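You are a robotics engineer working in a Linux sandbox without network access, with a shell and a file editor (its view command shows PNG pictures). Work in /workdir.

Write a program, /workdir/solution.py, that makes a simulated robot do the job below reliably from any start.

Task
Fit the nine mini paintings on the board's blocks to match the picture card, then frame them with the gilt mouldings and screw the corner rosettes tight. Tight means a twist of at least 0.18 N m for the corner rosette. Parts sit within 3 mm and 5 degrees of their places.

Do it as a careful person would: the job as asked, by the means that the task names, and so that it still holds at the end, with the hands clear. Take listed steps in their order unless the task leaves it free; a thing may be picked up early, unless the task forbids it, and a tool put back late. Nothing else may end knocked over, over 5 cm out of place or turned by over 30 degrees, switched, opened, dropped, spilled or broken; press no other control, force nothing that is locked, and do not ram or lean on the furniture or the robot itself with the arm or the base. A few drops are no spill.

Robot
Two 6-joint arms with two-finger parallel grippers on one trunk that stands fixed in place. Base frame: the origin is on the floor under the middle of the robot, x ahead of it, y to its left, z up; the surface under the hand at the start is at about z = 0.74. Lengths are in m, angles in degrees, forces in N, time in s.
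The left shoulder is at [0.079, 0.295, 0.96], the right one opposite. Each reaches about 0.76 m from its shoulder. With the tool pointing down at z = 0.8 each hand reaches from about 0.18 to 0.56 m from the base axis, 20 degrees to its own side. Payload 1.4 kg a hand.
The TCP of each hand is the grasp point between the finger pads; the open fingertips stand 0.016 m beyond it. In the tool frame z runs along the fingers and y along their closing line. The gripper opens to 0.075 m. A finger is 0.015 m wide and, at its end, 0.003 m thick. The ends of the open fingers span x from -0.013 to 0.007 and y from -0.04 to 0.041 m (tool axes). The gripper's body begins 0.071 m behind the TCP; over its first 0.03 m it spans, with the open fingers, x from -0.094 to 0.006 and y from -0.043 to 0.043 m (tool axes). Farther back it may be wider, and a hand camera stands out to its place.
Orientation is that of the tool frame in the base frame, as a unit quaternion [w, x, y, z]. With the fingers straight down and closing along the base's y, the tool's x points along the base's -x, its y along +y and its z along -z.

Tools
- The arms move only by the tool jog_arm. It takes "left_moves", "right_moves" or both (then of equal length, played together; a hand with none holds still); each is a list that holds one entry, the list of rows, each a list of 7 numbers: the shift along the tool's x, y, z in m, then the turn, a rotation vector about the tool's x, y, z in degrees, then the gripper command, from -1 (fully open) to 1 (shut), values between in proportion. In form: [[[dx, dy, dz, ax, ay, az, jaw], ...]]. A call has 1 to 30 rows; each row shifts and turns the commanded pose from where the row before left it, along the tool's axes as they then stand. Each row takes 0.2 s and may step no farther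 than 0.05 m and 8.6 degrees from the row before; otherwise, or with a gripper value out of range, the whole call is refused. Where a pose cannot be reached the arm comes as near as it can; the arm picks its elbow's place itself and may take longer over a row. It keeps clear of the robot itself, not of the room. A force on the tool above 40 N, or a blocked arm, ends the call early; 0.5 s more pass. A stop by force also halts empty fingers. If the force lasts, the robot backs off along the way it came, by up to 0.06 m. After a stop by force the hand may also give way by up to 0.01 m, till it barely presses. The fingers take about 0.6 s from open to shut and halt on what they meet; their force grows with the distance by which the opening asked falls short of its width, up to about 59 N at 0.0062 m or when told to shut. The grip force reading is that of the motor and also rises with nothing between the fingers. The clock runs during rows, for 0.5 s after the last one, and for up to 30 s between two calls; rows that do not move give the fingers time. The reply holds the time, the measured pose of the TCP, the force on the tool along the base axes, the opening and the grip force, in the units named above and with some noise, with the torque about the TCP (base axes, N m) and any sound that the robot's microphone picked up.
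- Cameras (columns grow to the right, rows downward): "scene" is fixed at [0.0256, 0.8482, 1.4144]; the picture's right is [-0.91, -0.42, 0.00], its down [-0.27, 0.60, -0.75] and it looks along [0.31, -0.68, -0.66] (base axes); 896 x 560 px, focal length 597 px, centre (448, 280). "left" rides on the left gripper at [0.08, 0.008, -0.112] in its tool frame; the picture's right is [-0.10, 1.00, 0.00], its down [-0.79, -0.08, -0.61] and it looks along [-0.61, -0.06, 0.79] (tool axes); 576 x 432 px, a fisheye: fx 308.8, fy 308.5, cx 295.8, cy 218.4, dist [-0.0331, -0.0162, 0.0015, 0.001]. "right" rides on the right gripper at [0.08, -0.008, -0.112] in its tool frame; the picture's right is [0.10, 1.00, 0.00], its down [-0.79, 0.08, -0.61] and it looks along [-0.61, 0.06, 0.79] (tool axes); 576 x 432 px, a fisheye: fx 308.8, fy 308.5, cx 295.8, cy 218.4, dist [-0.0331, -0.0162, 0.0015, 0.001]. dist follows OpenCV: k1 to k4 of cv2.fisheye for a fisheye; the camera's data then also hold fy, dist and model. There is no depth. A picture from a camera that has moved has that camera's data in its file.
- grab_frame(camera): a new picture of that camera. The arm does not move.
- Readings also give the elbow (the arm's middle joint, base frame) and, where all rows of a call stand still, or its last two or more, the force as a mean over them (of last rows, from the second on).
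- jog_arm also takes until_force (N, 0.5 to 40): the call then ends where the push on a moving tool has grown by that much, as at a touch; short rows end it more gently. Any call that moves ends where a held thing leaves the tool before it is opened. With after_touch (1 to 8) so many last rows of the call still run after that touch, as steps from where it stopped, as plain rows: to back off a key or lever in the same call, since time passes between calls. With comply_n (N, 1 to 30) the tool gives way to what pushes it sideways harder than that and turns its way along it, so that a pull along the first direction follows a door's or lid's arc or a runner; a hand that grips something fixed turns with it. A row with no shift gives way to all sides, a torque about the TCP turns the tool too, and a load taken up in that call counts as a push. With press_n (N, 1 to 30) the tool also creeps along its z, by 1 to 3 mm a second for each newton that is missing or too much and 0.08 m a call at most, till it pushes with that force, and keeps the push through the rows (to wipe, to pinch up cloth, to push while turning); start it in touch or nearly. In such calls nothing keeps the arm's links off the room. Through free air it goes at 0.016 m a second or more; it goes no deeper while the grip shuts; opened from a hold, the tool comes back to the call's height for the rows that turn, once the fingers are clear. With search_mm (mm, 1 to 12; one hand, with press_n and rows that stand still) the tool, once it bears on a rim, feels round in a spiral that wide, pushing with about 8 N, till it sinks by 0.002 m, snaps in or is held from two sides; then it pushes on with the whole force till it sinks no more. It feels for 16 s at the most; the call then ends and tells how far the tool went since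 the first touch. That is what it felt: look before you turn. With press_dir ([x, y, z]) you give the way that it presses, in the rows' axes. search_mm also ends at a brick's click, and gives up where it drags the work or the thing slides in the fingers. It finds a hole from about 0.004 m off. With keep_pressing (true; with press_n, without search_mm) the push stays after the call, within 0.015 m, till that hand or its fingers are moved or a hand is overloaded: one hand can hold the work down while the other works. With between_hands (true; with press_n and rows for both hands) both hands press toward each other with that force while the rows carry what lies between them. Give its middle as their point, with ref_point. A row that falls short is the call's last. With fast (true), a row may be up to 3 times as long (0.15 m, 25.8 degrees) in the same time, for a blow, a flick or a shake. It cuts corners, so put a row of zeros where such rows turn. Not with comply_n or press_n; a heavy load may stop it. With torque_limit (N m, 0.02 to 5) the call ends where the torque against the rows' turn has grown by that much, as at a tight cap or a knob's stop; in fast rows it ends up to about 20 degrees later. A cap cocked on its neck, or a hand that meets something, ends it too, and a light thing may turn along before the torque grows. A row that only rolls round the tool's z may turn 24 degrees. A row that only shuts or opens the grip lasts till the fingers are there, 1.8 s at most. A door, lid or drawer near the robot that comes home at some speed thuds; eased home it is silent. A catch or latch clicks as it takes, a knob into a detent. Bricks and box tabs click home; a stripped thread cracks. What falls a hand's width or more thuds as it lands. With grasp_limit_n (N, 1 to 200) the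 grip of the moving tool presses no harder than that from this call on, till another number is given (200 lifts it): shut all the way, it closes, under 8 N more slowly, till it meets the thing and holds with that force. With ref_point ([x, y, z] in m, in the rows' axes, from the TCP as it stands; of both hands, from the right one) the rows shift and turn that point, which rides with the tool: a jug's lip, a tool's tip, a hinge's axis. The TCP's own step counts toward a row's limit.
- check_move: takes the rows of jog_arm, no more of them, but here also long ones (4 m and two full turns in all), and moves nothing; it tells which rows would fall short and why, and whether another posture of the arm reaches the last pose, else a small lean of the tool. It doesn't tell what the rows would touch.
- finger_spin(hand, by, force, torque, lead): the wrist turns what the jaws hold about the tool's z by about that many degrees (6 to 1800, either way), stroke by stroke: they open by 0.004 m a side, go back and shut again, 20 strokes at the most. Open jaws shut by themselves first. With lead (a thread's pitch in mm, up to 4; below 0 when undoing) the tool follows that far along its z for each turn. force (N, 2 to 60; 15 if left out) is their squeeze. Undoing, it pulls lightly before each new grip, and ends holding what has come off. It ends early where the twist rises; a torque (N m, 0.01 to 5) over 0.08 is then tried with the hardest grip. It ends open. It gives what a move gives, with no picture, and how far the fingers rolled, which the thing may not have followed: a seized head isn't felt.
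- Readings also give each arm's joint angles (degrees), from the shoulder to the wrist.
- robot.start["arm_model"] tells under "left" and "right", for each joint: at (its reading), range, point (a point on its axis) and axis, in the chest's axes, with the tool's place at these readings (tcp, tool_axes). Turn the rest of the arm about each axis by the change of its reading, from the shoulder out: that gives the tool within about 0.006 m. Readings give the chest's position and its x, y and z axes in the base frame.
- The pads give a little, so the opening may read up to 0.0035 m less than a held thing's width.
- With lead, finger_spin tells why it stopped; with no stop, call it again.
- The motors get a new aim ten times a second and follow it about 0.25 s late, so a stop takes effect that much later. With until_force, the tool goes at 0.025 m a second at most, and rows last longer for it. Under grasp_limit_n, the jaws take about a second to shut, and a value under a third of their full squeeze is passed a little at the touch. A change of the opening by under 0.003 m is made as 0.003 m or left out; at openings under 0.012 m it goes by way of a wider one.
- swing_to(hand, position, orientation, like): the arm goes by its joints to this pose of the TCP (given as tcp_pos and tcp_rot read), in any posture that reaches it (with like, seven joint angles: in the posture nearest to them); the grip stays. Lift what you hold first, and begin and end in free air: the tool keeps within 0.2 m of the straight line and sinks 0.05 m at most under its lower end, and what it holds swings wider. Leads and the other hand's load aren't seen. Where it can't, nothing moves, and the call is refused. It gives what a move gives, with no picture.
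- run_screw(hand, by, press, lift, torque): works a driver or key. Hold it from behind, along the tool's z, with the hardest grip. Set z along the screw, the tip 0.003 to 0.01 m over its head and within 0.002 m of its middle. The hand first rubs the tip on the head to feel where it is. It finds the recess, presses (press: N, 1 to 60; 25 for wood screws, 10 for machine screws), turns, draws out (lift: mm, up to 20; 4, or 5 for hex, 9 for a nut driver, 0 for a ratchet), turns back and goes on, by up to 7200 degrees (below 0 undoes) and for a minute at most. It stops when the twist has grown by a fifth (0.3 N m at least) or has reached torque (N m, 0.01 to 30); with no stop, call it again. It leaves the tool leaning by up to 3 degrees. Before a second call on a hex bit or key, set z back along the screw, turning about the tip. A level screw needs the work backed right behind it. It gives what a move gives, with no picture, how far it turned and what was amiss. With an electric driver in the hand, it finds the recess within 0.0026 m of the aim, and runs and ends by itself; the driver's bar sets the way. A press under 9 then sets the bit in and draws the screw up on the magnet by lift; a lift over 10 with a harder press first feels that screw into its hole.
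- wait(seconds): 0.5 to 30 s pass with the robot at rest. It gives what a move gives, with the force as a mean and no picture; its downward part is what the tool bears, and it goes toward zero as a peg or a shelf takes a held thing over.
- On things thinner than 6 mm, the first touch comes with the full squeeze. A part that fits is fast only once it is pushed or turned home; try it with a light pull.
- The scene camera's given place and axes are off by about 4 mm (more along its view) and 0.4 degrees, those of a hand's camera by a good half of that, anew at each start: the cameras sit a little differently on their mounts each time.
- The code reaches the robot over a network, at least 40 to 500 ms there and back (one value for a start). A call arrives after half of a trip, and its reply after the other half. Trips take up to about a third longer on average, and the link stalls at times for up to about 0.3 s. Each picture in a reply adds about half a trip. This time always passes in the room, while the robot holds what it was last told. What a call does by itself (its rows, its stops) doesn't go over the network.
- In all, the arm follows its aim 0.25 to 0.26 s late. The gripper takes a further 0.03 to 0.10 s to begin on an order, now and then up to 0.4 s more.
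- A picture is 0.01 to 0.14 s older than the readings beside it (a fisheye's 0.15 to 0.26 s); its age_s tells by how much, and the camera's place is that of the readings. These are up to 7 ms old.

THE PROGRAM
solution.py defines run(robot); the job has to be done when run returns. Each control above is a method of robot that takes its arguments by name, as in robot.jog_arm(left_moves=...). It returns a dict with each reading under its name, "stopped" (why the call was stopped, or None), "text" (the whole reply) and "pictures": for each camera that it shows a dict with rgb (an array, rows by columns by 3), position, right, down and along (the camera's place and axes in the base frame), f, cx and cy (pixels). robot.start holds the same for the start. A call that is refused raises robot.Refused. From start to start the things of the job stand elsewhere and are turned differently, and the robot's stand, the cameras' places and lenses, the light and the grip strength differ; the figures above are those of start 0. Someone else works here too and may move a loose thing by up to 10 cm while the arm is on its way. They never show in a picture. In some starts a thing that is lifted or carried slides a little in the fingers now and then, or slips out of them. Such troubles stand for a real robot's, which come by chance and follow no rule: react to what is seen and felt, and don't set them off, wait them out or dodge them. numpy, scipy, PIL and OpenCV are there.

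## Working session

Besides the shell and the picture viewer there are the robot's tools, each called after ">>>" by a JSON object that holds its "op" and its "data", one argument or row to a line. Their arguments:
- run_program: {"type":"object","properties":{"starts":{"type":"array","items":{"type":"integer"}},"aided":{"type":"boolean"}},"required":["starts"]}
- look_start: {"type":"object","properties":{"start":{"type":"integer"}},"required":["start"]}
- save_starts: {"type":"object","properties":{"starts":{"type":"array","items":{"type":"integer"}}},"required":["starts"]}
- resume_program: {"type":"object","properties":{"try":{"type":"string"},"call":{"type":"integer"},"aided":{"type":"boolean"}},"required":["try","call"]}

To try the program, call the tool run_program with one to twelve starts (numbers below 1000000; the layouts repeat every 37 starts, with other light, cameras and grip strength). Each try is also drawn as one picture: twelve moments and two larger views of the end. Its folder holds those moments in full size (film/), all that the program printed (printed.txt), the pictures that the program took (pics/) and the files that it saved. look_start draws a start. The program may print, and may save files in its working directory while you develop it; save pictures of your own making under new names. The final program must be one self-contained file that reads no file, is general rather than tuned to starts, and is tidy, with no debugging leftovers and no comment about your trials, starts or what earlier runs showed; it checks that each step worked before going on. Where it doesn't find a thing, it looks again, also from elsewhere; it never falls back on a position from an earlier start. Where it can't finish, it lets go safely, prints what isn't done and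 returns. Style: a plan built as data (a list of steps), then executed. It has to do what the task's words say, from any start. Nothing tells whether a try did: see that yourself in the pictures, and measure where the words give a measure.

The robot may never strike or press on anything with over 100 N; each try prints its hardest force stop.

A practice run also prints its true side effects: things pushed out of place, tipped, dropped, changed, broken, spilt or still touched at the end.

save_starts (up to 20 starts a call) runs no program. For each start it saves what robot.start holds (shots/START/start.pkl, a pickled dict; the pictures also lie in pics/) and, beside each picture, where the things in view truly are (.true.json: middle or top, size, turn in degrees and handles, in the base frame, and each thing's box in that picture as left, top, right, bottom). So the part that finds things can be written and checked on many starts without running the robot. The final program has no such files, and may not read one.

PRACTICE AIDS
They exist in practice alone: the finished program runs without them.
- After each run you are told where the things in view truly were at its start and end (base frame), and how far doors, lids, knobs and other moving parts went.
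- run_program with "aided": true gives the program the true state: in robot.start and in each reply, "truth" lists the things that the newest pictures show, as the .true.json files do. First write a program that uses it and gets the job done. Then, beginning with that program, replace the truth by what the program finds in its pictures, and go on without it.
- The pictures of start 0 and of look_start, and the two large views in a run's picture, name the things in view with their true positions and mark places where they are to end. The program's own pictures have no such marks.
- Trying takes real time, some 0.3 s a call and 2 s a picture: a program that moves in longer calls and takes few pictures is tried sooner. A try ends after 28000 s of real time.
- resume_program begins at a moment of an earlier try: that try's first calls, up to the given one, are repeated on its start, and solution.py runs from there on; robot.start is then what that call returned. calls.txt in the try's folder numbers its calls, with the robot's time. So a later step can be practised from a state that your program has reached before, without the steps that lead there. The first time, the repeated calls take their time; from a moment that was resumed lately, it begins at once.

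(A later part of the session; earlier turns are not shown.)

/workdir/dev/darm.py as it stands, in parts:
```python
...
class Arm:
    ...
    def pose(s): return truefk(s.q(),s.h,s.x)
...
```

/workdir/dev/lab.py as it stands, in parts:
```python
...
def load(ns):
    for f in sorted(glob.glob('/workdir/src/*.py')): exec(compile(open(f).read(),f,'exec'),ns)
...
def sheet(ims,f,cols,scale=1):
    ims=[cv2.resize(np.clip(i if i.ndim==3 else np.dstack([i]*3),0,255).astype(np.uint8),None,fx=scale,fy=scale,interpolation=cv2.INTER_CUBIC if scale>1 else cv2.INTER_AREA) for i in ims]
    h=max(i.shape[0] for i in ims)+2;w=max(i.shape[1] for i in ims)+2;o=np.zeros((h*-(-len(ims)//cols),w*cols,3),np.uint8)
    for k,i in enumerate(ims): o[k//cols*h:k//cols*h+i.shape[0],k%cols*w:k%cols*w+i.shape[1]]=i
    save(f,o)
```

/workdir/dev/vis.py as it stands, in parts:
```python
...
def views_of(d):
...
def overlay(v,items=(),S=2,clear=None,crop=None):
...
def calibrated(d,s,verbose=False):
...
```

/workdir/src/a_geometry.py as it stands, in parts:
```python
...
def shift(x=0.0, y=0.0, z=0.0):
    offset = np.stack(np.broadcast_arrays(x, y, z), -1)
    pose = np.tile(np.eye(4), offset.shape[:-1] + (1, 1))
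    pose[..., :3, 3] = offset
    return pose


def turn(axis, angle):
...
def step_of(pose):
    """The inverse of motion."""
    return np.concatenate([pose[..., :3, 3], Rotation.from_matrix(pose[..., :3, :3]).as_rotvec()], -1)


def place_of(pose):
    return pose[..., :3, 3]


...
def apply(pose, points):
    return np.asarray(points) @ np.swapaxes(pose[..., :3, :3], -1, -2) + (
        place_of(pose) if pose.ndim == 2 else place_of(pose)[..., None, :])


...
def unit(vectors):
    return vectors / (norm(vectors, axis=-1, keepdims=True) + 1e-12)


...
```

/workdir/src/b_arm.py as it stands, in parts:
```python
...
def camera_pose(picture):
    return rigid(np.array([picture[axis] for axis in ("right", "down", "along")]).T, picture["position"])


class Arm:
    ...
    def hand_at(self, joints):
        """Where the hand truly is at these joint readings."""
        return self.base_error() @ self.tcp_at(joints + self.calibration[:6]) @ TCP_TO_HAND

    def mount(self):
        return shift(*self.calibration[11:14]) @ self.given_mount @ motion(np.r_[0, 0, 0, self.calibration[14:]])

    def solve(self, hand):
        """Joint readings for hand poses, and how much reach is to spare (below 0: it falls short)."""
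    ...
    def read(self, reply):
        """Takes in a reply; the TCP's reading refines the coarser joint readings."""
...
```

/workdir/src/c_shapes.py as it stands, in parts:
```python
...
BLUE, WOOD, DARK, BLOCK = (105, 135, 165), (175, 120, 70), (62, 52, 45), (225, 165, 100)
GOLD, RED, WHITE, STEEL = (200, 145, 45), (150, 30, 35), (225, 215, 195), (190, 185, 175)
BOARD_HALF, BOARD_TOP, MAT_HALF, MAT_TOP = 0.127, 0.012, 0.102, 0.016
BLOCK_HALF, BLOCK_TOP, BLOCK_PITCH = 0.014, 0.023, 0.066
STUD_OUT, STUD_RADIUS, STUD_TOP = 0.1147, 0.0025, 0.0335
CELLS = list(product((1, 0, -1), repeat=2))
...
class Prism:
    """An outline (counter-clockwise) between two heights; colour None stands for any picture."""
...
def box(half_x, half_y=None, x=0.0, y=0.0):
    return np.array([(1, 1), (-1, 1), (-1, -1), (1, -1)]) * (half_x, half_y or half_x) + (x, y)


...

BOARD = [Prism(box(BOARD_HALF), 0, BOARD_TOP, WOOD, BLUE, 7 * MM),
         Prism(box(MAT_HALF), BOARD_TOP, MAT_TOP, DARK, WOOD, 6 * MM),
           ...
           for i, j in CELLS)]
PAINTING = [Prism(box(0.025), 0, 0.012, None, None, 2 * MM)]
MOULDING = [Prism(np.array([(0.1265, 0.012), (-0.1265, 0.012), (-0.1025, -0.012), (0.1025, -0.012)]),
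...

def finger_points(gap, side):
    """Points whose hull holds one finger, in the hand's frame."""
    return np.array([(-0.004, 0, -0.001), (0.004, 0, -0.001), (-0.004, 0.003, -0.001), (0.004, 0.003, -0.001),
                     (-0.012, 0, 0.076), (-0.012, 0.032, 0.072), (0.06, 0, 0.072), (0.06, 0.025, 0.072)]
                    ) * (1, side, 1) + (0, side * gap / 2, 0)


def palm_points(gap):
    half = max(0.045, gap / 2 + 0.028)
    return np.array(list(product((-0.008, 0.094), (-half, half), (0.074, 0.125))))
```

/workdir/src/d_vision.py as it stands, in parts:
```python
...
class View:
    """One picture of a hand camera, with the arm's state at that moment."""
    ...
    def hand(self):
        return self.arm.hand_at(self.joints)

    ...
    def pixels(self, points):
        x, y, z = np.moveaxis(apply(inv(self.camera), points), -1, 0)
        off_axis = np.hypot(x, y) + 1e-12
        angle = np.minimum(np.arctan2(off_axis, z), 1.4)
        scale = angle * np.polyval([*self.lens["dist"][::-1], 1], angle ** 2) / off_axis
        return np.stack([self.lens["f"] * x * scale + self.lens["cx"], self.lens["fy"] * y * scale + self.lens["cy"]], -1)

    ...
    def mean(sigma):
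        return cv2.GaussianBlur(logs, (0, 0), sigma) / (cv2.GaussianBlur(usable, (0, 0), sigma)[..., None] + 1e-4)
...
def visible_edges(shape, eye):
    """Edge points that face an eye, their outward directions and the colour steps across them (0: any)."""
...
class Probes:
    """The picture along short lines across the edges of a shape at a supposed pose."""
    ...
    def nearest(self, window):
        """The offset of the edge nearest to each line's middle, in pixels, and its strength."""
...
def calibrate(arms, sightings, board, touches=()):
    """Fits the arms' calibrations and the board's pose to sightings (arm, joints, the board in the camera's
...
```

View /workdir/tmp/m.png

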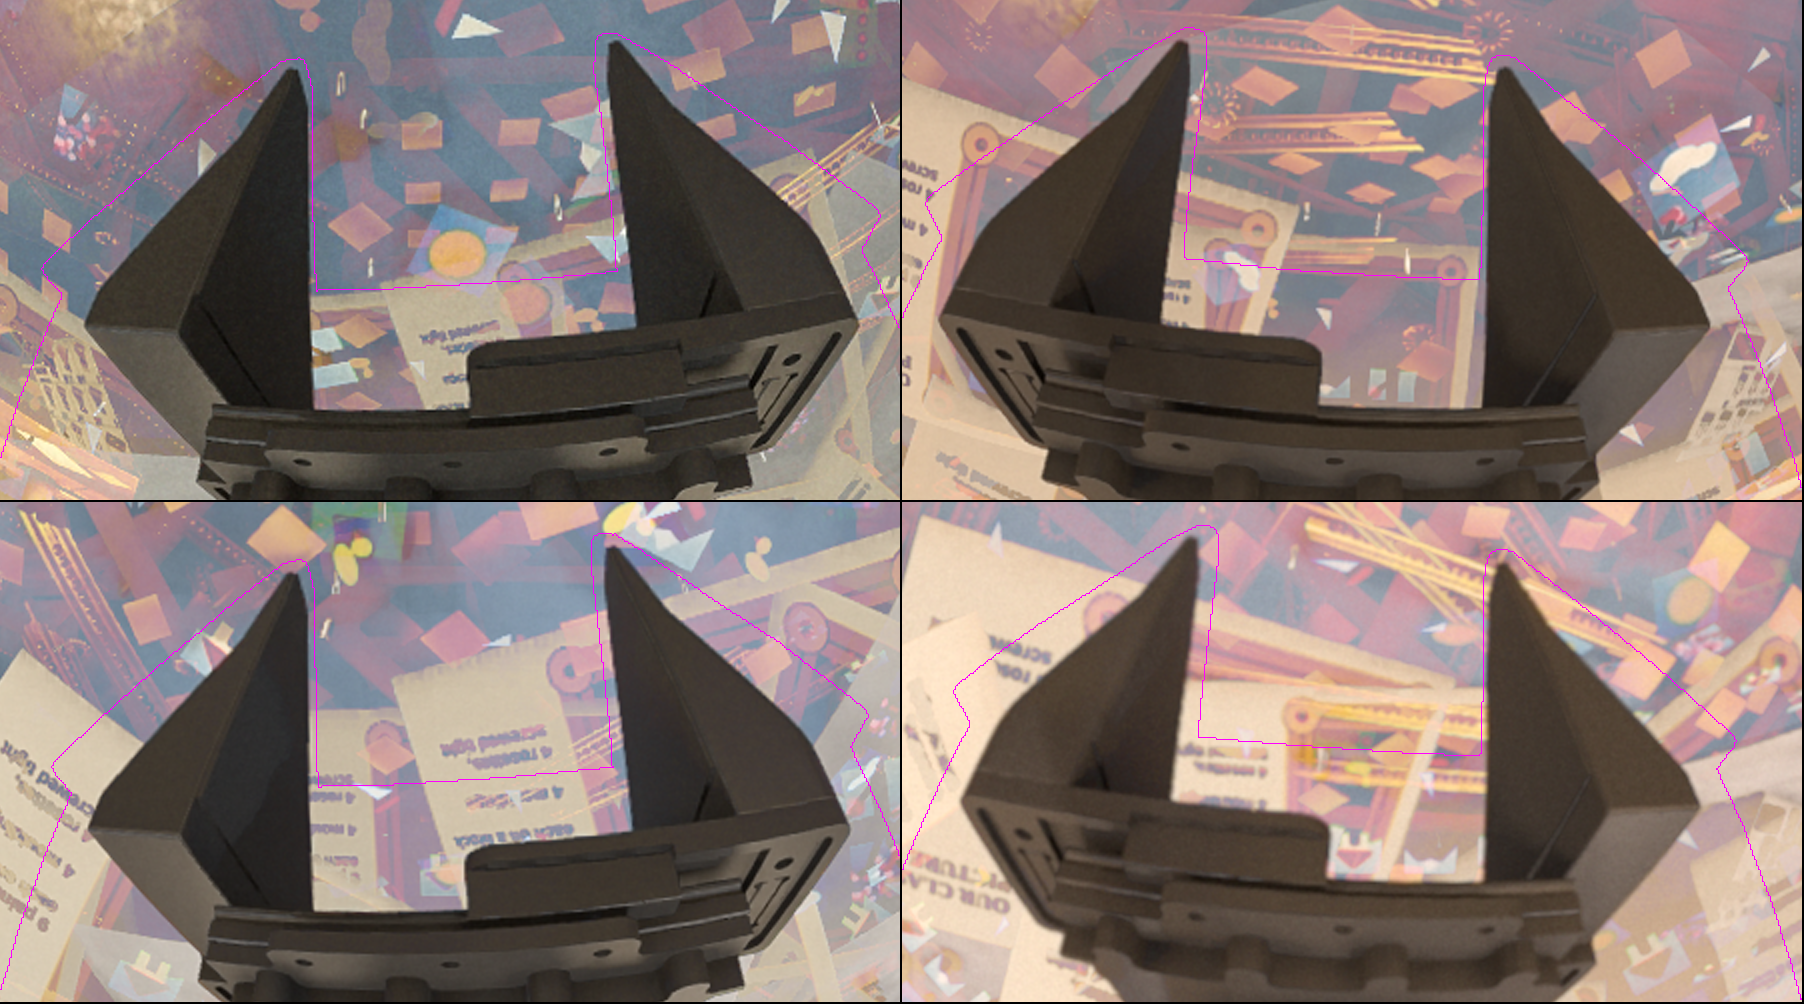

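```bash
cd /workdir; cat > dev/t3.py <<'E'
from vis import *
for d in('012_start20','012_start1'):
    A,V,L=views_of(d);E=[]
    for v in V:
        E.append(step_of(inv(v.camera)@camera_pose(v.lens))/([MM]*3+[DEG]*3))
    print(np.abs(E).mean(0),np.abs(E).max(0),[v.lens['age_s'] for v in V[:5]],V[0].lens['f'],V[0].lens['dist'],V[-1].lens['f'])
# fingertip pixels in all starts
out={'left':[],'right':[]};ims=[]
for s in range(37):
    st=pickle.load(open(f'/workdir/shots/{s}/start.pkl','rb'))
    class Rb: start=st
    for n in out:
        a=Arm(Rb,n);v=View(a,st['pictures'][n])
        for side in(1,-1):
            u=v.pixels(apply(v.hand,[-.002,side*.039,0]));c=cv2.getRectSubPix(v.lens['rgb'],(40,40),tuple(map(float,u)));c=cv2.resize(c,None,fx=2,fy=2,interpolation=cv2.INTER_CUBIC);cv2.drawMarker(c,(40,40),(255,0,0),0,8);ims.append(c)
sheet(ims[:144],'tmp/m.png',16)
E
python3 dev/t3.py
```

```text
[0.36 0.28 0.14 0.05 0.03 0.04] [1.39 0.69 0.59 0.12 0.1  0.15] [0.189, 0.18, 0.171, 0.173, 0.187] 308.8 [-0.03 -0.02  0.    0.  ] 308.8
[0.47 0.48 0.34 0.07 0.09 0.06] [1.34 1.76 0.94 0.17 0.26 0.15] [0.242, 0.23, 0.233, 0.228, 0.259] 308.8 [-0.03 -0.02  0.    0.  ] 308.8
```

View /workdir/tmp/m.png

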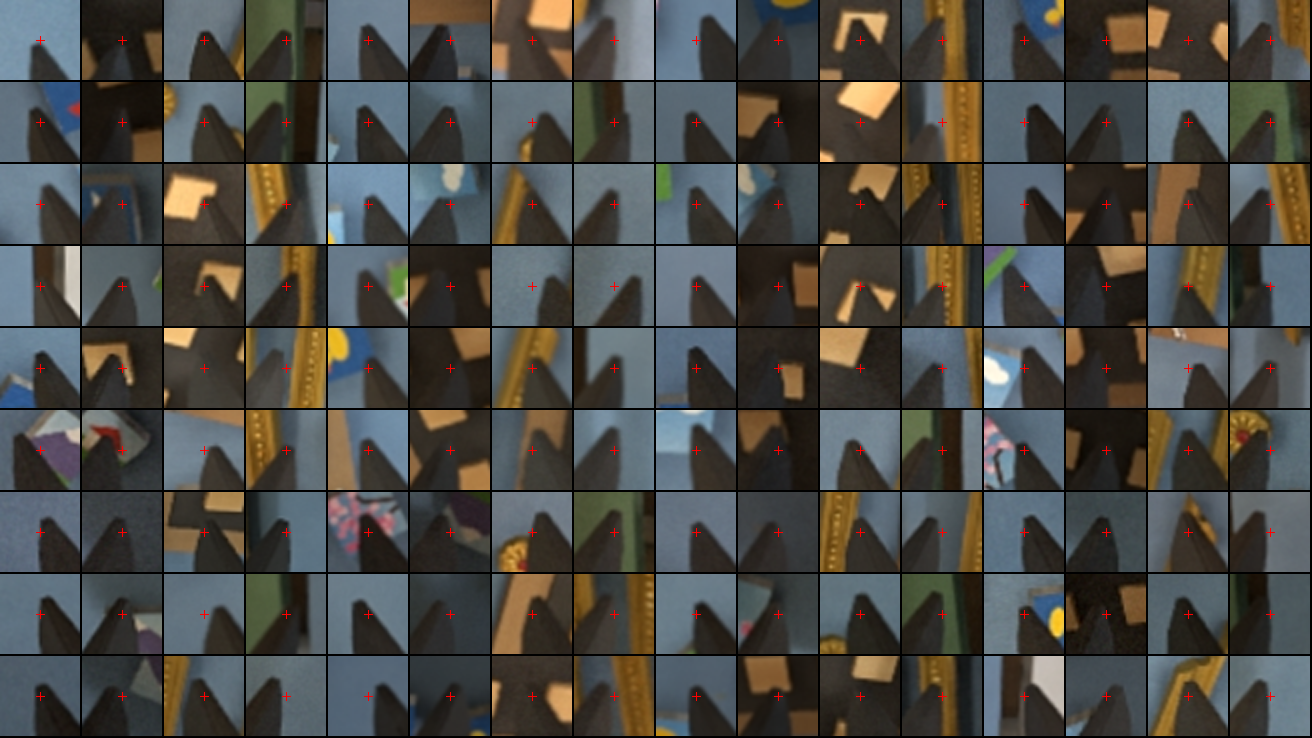

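```bash
cd /workdir; cat > dev/t4.py <<'E'
from vis import *
for s in(0,1,2,20,27):
    st=pickle.load(open(f'/workdir/shots/{s}/start.pkl','rb'));print(s,[[p.get(k) for k in('f','fy','cx','cy','dist')] for p in st['pictures'].values()])
for d,s in(('005_start0',0),('012_start27',27),('012_start20',20),('012_start1',1)):
    A,V,B=calibrated(d,s)
    for n in A:
        H=0;g=0
        for v in [v for v in V if v.arm.name==n][:20]:
            f=fit(v,BOARD,B,(2*MM,3*MM,1*DEG,1*DEG))
            if f.count<150: continue
            p=Probes(v,BOARD,f.pose,v.clear,8);off,st=p.nearest(1.5);w=st**2/(1+(off/.6)**2)**2
            P,O,_=visible_edges(BOARD,apply(inv(f.pose),place_of(v.camera)));u=v.pixels(apply(f.pose,P))
            al,out=(v.pixels(apply(f.pose,P+1e-4*way))-u for way in(np.cross((0,0,1),O),O));ac=unit(al[:,::-1]*(1,-1));ac*=np.sign((ac*out).sum(1))[:,None]
            r=u-[v.lens['cx'],v.lens['cy']];rr=(r**2).sum(1)/308**2
            K=np.c_[(r*ac).sum(1)/100,ac,(r*ac).sum(1)*rr/100,np.ones(len(r))];J=p.slopes
            S=np.linalg.solve(J.T*w@J,J.T*w@np.c_[K,off]);H=H+K.T*w@(K-J@S[:,:-1]);g=g+K.T*w@(off-J@S[:,-1])
        print(d,n,'df%,cx,cy,k1%,bias',np.linalg.solve(H,g),'+-',np.sqrt(np.diag(inv(H)))*.3)
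E
python3 dev/t4.py | sed 's/  */ /g'
```

```text
0 [[596.7, None, 448.0, 280.0, None], [308.8, 308.5, 295.8, 218.4, array([-0.03, -0.02, 0. , 0. ])], [308.8, 308.5, 295.8, 218.4, array([-0.03, -0.02, 0. , 0. ])]]
1 [[769.3, None, 448.0, 280.0, None], [308.8, 308.5, 295.8, 218.4, array([-0.03, -0.02, 0. , 0. ])], [308.8, 308.5, 295.8, 218.4, array([-0.03, -0.02, 0. , 0. ])]]
2 [[769.3, None, 448.0, 280.0, None], [308.8, 308.5, 295.8, 218.4, array([-0.03, -0.02, 0. , 0. ])], [308.8, 308.5, 295.8, 218.4, array([-0.03, -0.02, 0. , 0. ])]]
20 [[437.0, None, 448.0, 280.0, None], [308.8, 308.5, 295.8, 218.4, array([-0.03, -0.02, 0. , 0. ])], [308.8, 308.5, 295.8, 218.4, array([-0.03, -0.02, 0. , 0. ])]]
27 [[513.4, None, 448.0, 280.0, None], [308.8, 308.5, 295.8, 218.4, array([-0.03, -0.02, 0. , 0. ])], [308.8, 308.5, 295.8, 218.4, array([-0.03, -0.02, 0. , 0. ])]]
cal t 0.40366291999816895 70
rms [0.96 0.89 0.83 0.2 0.25 0.16] board [7.57 5.82 0. ]
[ 0.67 0.75 0.05 -0.8 -2.13 0.75 0.83 -3.69 -3.55 -0.11 -0.88 -5.42 1.47 2.71 -0.36 -0.13 -0.14]
[ 1.56 0.12 0.6 -4.61 1.6 -2.64 -0.83 3.69 3.52 -0.13 -0.46 -3.04 0.33 1.39 -0.48 0. -0.05]
005_start0 left df%,cx,cy,k1%,bias [-0.24 -0. -3.56 -0.36 0.04] +- [0.06 0.21 0.27 0.04 0.01]
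005_start0 right df%,cx,cy,k1%,bias [-0.1 0.82 -2.11 -0.23 0.02] +- [0.05 0.2 0.24 0.04 0.01]
012_start27 left df%,cx,cy,k1%,bias [ 0.08 2.7 -4.21 -0.55 0.01] +- [0.22 1.16 1.11 0.16 0.02]
012_start27 right df%,cx,cy,k1%,bias [ 0.21 1.36 -2.11 -0.57 0.01] +- [0.24 1.25 1.57 0.21 0.02]
012_start20 left df%,cx,cy,k1%,bias [-0.4 -0.02 -4.48 -0.61 0.03] +- [0.19 0.54 0.81 0.13 0.02]
012_start20 right df%,cx,cy,k1%,bias [-0.25 0.72 -4.12 -0.23 0.01] +- [0.22 0.65 0.84 0.12 0.02]
012_start1 left df%,cx,cy,k1%,bias [-0.43 2.31 -4.1 -0.45 0.05] +- [0.16 0.58 0.7 0.12 0.02]
012_start1 right df%,cx,cy,k1%,bias [-0.83 0.76 -5.47 -0.31 0.04] +- [0.18 0.74 0.86 0.12 0.02]
```

```bash
cd /workdir; cat > dev/ba.py <<'E'
from vis import *
def geo_ba(obs,make,g0,lens=False,iters=4,spread=(1*MM,2*MM,1*DEG,1*DEG),verbose=True,shared=False,minc=100):
    """obs: list of [view,pose,clear]; make(g)->shape with constant sample count. Refines g (mm) (+lens)"""
    g=dict(g0);keys=list(g);dl=np.zeros(5)
    for it in range(iters):
        H=0;b=0;R=[]
        for o in obs:
            v,T,clear=o;sh=make(g);f=fit(v,sh,T,spread,clear);o[1]=f.pose
            if f.count<minc: continue
            p=Probes(v,sh,f.pose,clear,8);off,st=p.nearest(2);w=st**2/(1+(off/(1.2 if it<2 else .6))**2)**2
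            eye=apply(inv(f.pose),place_of(v.camera));P,O,_=visible_edges(sh,eye);u=v.pixels(apply(f.pose,P))
            al,out=(v.pixels(apply(f.pose,P+1e-4*way))-u for way in(np.cross((0,0,1),O),O));ac=unit(al[:,::-1]*(1,-1));ac*=np.sign((ac*out).sum(1))[:,None]
            K=[]
            for k in keys:
                P2=visible_edges(make({**g,k:g[k]+1e-3}),eye)[0]
                K.append(np.clip(((v.pixels(apply(f.pose,P2))-u)*ac).sum(1)/1e-3,-20,20) if len(P2)==len(P) else 0*off)
            r=u-[v.lens['cx'],v.lens['cy']];rr=(r**2).sum(1)/308**2
            if lens: K+=[r[:,0]*ac[:,0]/100,r[:,1]*ac[:,1]/100,ac[:,0],ac[:,1],(r*ac).sum(1)*rr/100]
            K=np.array(K).T;J=p.slopes;pr=np.diag(1/np.array(spread)[[0,0,1,2,2,3]]**2)*.1
            S=np.linalg.solve(J.T*w@J+pr,J.T*w@np.c_[K,off]);H=H+K.T*w@(K-J@S[:,:-1]);b=b+K.T*w@(off-J@S[:,-1]);R.append(np.c_[off,st,u,ac,P])
        H=H+np.eye(len(b))*.05;dx=np.linalg.solve(H,b)
        for k,x in zip(keys,dx): g[k]+=x
        if lens:
            x=dx[len(keys):];dl+=x
            for v in {id(o[0]):o[0] for o in obs}.values():
                l=v.lens;v.lens=dict(l,f=l['f']*(1+x[0]/100),fy=l['fy']*(1+x[1]/100),cx=l['cx']+x[2],cy=l['cy']+x[3],dist=np.array(l['dist'])+[x[4]/100,0,0,0])
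        R=np.vstack(R);ok=R[:,1]>.4
        if verbose: print({k:round(float(x),2) for k,x in g.items()},dl if lens else '','med',np.median(abs(R[ok,0])).round(3),ok.sum())
    print('sd',np.sqrt(np.diag(inv(H)))*.5)
    return g,R
def board(g):
    g={k:x*MM for k,x in g.items()}
    return [Prism(box(.127),0,g['bt'],WOOD,BLUE,7*MM),Prism(box(g['mh']),g['mb'],g['mt'],DARK,WOOD,6*MM),*(Prism(box(g['kh'],None,i*g['p'],j*g['p']),g['kb'],g['kt'],BLOCK,DARK) for i,j in CELLS)]
if __name__=='__main__':
    for lens in(False,True):
        A,V,B=calibrated('005_start0',0)
        g,R=geo_ba([[v,fit(v,BOARD,B,(2*MM,3*MM,1*DEG,1*DEG)).pose,v.clear] for v in V[::2]],board,dict(bt=12,mh=102,mb=12,mt=16,kh=14,kb=16,kt=23,p=66),lens,3)
E
python3 dev/ba.py
```

```text
{'bt': 8.75, 'mh': 102.43, 'mb': 9.71, 'mt': 12.64, 'kh': 14.25, 'kb': 15.15, 'kt': 19.79, 'p': 66.05}  med 0.221 13858
{'bt': 7.65, 'mh': 102.48, 'mb': 8.97, 'mt': 11.52, 'kh': 14.28, 'kb': 14.88, 'kt': 18.74, 'p': 66.04}  med 0.131 13863
{'bt': 7.58, 'mh': 102.47, 'mb': 8.88, 'mt': 11.48, 'kh': 14.33, 'kb': 15.47, 'kt': 18.62, 'p': 66.02}  med 0.125 13859
sd [0.21 0.03 0.15 0.19 0.01 0.19 0.18 0.02]
{'bt': 8.68, 'mh': 102.44, 'mb': 9.63, 'mt': 12.59, 'kh': 14.25, 'kb': 15.14, 'kt': 19.76, 'p': 66.06} [ 0.22  0.23  0.9   0.6  -0.11] med 0.221 13858
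{'bt': 7.77, 'mh': 102.48, 'mb': 9.06, 'mt': 11.65, 'kh': 14.28, 'kb': 15.05, 'kt': 18.87, 'p': 66.04} [ 0.12  0.12  1.16  0.4  -0.09] med 0.127 13869
{'bt': 7.69, 'mh': 102.47, 'mb': 8.97, 'mt': 11.59, 'kh': 14.34, 'kb': 15.67, 'kt': 18.73, 'p': 66.02} [ 0.05  0.06  1.25  0.35 -0.09] med 0.121 13860
sd [0.21 0.03 0.15 0.2  0.01 0.19 0.18 0.02 0.07 0.09 0.18 0.29 0.05]
```

```bash
cd /workdir; cat > dev/t5.py <<'E'
from vis import *
ims=[]
def crop(v,p,h=45,S=4): return cv2.resize(cv2.getRectSubPix(v.lens['rgb'],(2*h,2*h),tuple(map(float,v.pixels(np.array(p))))),None,fx=S,fy=S,interpolation=cv2.INTER_CUBIC)
for d,s in(('005_start0',0),('012_start20',20),('012_start1',1)):
    A,V,B=calibrated(d,s);C=[]
    for v in V:
        for i,j in product((1,-1),repeat=2):
            p=apply(B,[i*.1,j*.1,.02]);u=v.pixels(p)
            if 50<u[0]<520 and 45<u[1]<150: C.append((norm(p-place_of(v.camera)),v,p))
    C.sort(key=lambda c:c[0]);ims+=[crop(v,p) for _,v,p in C[:(8 if s==0 else 4):(2 if s==0 else 1)]]
sheet(ims,'tmp/m.png',4)
E
python3 dev/t5.py
```

```text
(no output)
```

View /workdir/tmp/m.png

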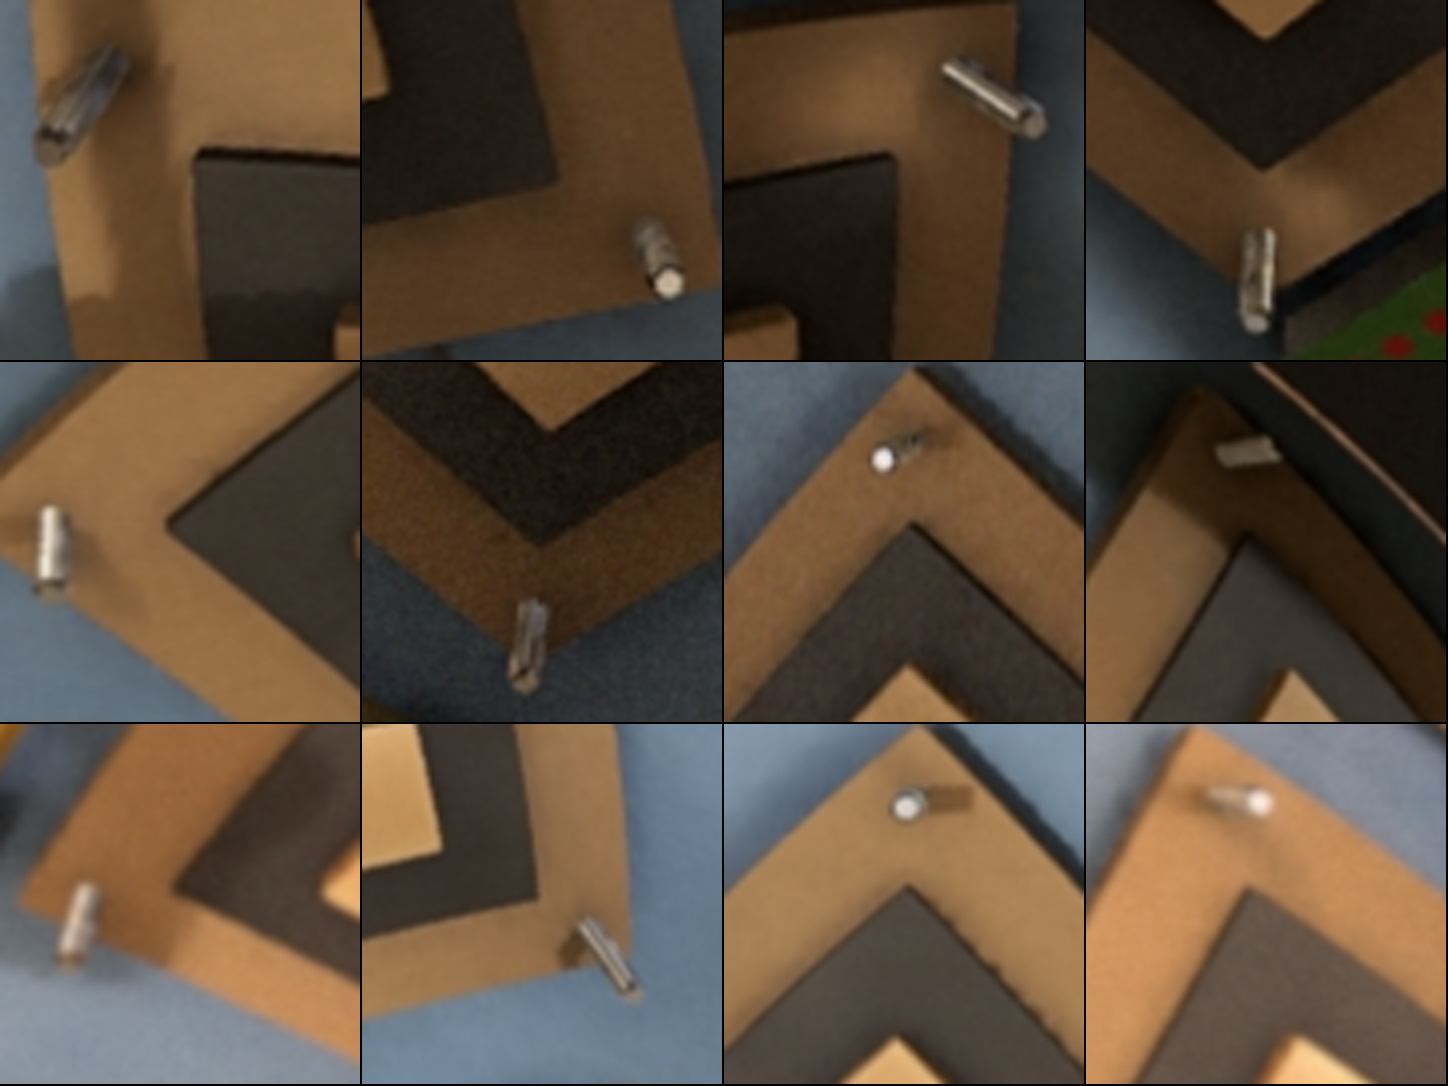

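```bash
cd /workdir; cat > dev/t6.py <<'E'
from ba import *
A,V,B=calibrated('005_start0',0)
def blocks(b,h=.0143): return [Prism(box(h,None,i*.066,j*.066),b,.023,BLOCK,DARK) for i,j in CELLS]
base=[Prism(box(.127),.0044,.012,WOOD,BLUE,7*MM),Prism(box(.1025),.013,.016,DARK,WOOD,6*MM)]
base2=[Prism(box(.127),.012,.012,WOOD,BLUE,7*MM),Prism(box(.1025),.012,.016,DARK,WOOD,6*MM)]
T0=[fit(v,base+blocks(.02),B,(2*MM,3*MM,1*DEG,1*DEG)).pose for v in V]
for name,sh in dict(mid=base+blocks(.02),top=base+blocks(.023),both=base+blocks(.023)+blocks(.016),none=base).items():
    S=[];sup=[]
    for v,T in zip(V,T0):
        g=fit(v,sh,T,(2*MM,3*MM,1*DEG,1*DEG))
        if g.count>100: S.append((v.arm,v.joints,inv(v.camera)@g.pose,g.covariance));sup.append(g.support)
    c={n:a.calibration for n,a in A.items()}
    B2=calibrate(list(A.values()),S,B)
    E=np.array([step_of(inv(a.hand_at(q)@a.mount()@T)@B2) for a,q,T,c_ in S])/([MM]*3+[DEG]*3);print(name,len(S),np.median(sup).round(2),'rms',np.sqrt((E**2).mean(0)),'sd',np.median([np.sqrt(np.diag(s[3])) for s in S],0)/([MM]*3+[DEG]*3),[a.calibration[11:14]*1e3 for a in A.values()])
    for n in A: A[n].calibration=c[n]
g,R=geo_ba([[v,T,v.clear] for v,T in list(zip(V,T0))[::2]],board,dict(bt=12,mh=102.5,mb=13,mt=16,kh=14.3,kb=23,kt=23,p=66),False,1)
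E
python3 dev/t6.py | sed 's/  */ /g'
```

```text
mid 72 0.88 rms [0.94 0.89 0.84 0.16 0.19 0.14] sd [0.12 0.1 0.2 0.12 0.12 0.07] [array([-4.99, 1.41, 2.81]), array([-2.84, 0.22, 1.39])]
top 72 0.98 rms [0.94 0.89 0.87 0.16 0.18 0.13] sd [0.12 0.1 0.19 0.12 0.11 0.07] [array([-4.89, 1.43, 2.84]), array([-2.84, 0.23, 1.43])]
both 72 0.86 rms [0.94 0.89 0.86 0.16 0.17 0.13] sd [0.1 0.08 0.17 0.1 0.1 0.06] [array([-4.95, 1.47, 2.76]), array([-2.84, 0.24, 1.41])]
none 71 0.99 rms [0.96 0.91 0.86 0.16 0.19 0.14] sd [0.2 0.22 0.29 0.21 0.21 0.12] [array([-4.9 , 1.29, 3.13]), array([-2.77, 0.2 , 1.76])]
{'bt': 9.06, 'mh': 102.51, 'mb': 9.89, 'mt': 12.92, 'kh': 14.44, 'kb': 19.8, 'kt': 19.83, 'p': 66.05} med 0.134 13840
sd [0.27 0.03 0.25 0.26 0.01 0.25 0.26 0.02]
```

```bash
cd /workdir; python3 - <<'E'
import re
f='src/c_shapes.py';s=open(f).read()
a=s.index('BOARD = [');b=s.index('PAINTING = [')
s=s[:a]+'''BOARD = [Prism(box(BOARD_HALF), 0.003, BOARD_TOP, WOOD, BLUE, 7 * MM),
         Prism(box(MAT_HALF), 0.0128, MAT_TOP, DARK, WOOD, 6 * MM),
         *(Prism(box(BLOCK_HALF, None, i * BLOCK_PITCH, j * BLOCK_PITCH), BLOCK_TOP, BLOCK_TOP, BLOCK, DARK)
           for i, j in CELLS)]
'''+s[b:]
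s=s.replace('0.127, 0.012, 0.102, 0.016','0.127, 0.012, 0.1025, 0.0159').replace('0.014, 0.023, 0.066','0.0144, 0.0228, 0.066')
a=s.index('def finger_points')
s=s[:a]+'''def finger_points(gap, side):
    """Points whose hull holds one finger, in the hand's frame."""
    return np.array([(-0.004, 0, 0), (0.004, 0, 0), (-0.004, 0.002, 0), (0.004, 0.002, 0), (-0.005, 0.02, 0.055),
                     (0.002, 0, 0.072), (0.002, 0.033, 0.071), (0.058, 0, 0.072), (0.058, 0.025, 0.072)]
                    ) * (1, side, 1) + (0, side * gap / 2, 0)


def palm_points(gap):
    half = max(0.045, gap / 2 + 0.022)
    return np.array(list(product((0.002, 0.094), (-half, half), (0.072, 0.125))))
'''
open(f,'w').write(s)
E
cat > dev/t7.py <<'E'
from ba import *
def tips(g):
    g={k:x*MM for k,x in g.items()};o=np.array([(g['h'],g['i0']),(.014,g['i1']),(.014,g['o1']),(g['h'],g['o0'])])
    return [Prism(o,0,0,(45,42,40),(140,140,140),1*MM),Prism((o*(1,-1))[::-1],0,0,(45,42,40),(140,140,140),1*MM)]
obs=[]
for s in range(37):
    st=pickle.load(open(f'/workdir/shots/{s}/start.pkl','rb'))
    class Rb: start=st
    for n in('left','right'):
        a=Arm(Rb,n);v=View(a,st['pictures'][n]);obs.append([v,v.hand@turn(Y,-QUARTER),np.ones_like(v.clear)])
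g=dict(h=-5,i0=38,o0=40.5,i1=33,o1=43)
sp=(3*MM,1.5*MM,.2*DEG,.2*DEG)
for it in range(3):
    g,R=geo_ba(obs,tips,g,False,1,sp,minc=35)
    F=[fit(v,tips(g),v.hand@turn(Y,-QUARTER),sp,c) for v,T,c in obs]
    E=np.array([step_of(inv(o[0].hand)@f.pose@turn(Y,QUARTER))[:3]*1e3 for o,f in zip(obs,F) if f.count>45]);print(len(E),E.mean(0),E.std(0),np.median([f.count for f in F]))
    for o,f in zip(obs,F): o[1]=f.pose
sheet([overlay(v,[(tips(g),T)],5,c,crop=(apply(v.hand,[0,s*.039,.005]),20)) for v,T,c in obs[:18] for s in(1,-1)],'tmp/m.png',9)
E
python3 dev/t7.py
```

```text
{'h': -4.87, 'i0': 38.0, 'o0': 40.67, 'i1': 33.19, 'o1': 43.93}  med 0.434 3323
sd [0.2  2.24 0.04 0.06 0.05]
39 [-3.23  0.05  1.1 ] [1.86 2.29 3.97] 46.5
{'h': -4.74, 'i0': 37.9, 'o0': 40.67, 'i1': 33.25, 'o1': 43.99}  med 0.16 4040
sd [0.19 0.13 0.13 0.11 0.15]
40 [-3.09  0.04  0.71] [2.06 2.2  4.43] 47.0
{'h': -4.7, 'i0': 37.86, 'o0': 40.68, 'i1': 33.28, 'o1': 44.01}  med 0.147 4027
sd [0.18 0.12 0.13 0.11 0.15]
41 [-2.92  0.06  0.45] [2.15 2.18 4.56] 47.0
```

View /workdir/tmp/m.png

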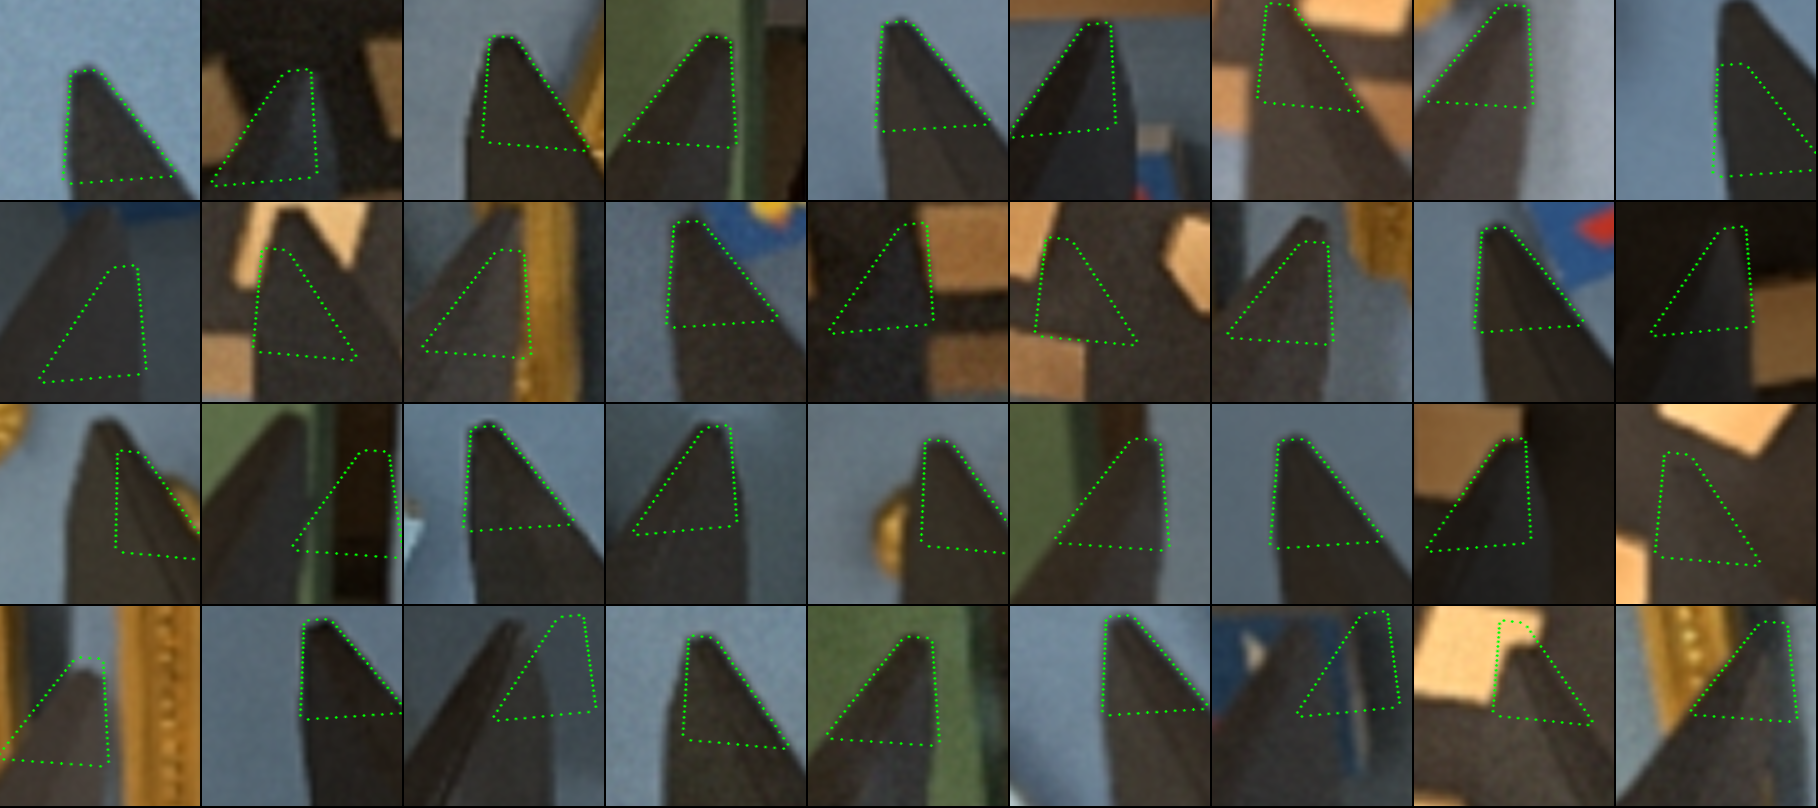

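```bash
cd /workdir; cat > dev/t7.py <<'E'
from ba import *
def tips(g):
    g={k:x*MM for k,x in g.items()};o=np.array([(0,g['i0']),(.007,g['i1']),(.012,g['o1']),(0,g['o0'])])
    return [Prism(o,0,0,(45,42,40),(140,140,140),.7*MM),Prism((o*(1,-1))[::-1],0,0,(45,42,40),(140,140,140),.7*MM)]
obs=[];off=np.array([-.003,0,-.001])
for s in range(37):
    st=pickle.load(open(f'/workdir/shots/{s}/start.pkl','rb'))
    class Rb: start=st
    for n in('left','right'):
        a=Arm(Rb,n);v=View(a,st['pictures'][n]);obs.append([v,None,np.ones_like(v.clear)])
g=dict(i0=37.5,o0=40,i1=35.5,o1=42.5)
sp=(3*MM,1*MM,.1*DEG,.1*DEG)
for it in range(4):
    F=[fit(v,tips(g),v.hand@shift(*off)@turn(Y,-QUARTER),sp,c) for v,T,c in obs];n=np.array([f.count for f in F]);ok=n>=np.percentile(n,80)*.9
    E=np.array([step_of(inv(o[0].hand)@f.pose@turn(Y,QUARTER))[:3] for o,f in zip(obs,F)])[ok];print(len(E),E.mean(0)*1e3,np.median(E,0)*1e3,E.std(0)*1e3,np.percentile(n,[10,50,80,100]))
    off=E.mean(0)*[1,0,1]
    sub=[[o[0],f.pose,o[2]] for o,f,k in zip(obs,F,ok) if k]
    g,R=geo_ba(sub,tips,g,False,1,sp,minc=20)
print(np.cov(E.T*1e3))
sheet([overlay(v,[(tips(g),T)],5,c,crop=(apply(v.hand,[-.003,s*.039,0]),16)) for v,T,c in sub[:20] for s in(1,-1)],'tmp/m.png',10)
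E
python3 dev/t7.py
```

```text
21 [-5.58 -0.23  0.56] [-5.83 -0.25  0.75] [1.03 1.75 2.09] [25.3 42.5 54.4 65. ]
{'i0': 37.54, 'o0': 40.12, 'i1': 35.46, 'o1': 42.29}  med 0.178 1341
sd [0.15 0.16 0.15 0.16]
27 [-6.6  -0.04  1.31] [-6.94 -0.29  1.29] [1.3  1.43 1.67] [31.  47.5 58.4 64. ]
{'i0': 37.53, 'o0': 40.08, 'i1': 35.37, 'o1': 42.22}  med 0.122 1729
sd [0.14 0.14 0.14 0.14]
28 [-6.87 -0.1   1.41] [-7.25 -0.29  1.25] [1.36 1.4  1.57] [31. 49. 58. 64.]
{'i0': 37.52, 'o0': 40.04, 'i1': 35.29, 'o1': 42.17}  med 0.131 1782
sd [0.13 0.14 0.13 0.14]
29 [-7.01 -0.13  1.68] [-7.28 -0.28  1.42] [1.31 1.36 1.65] [31. 50. 58. 64.]
{'i0': 37.5, 'o0': 39.99, 'i1': 35.23, 'o1': 42.12}  med 0.124 1839
sd [0.13 0.14 0.13 0.14]
[[ 1.79  0.54 -1.13]
 [ 0.54  1.9   0.16]
 [-1.13  0.16  2.81]]
```

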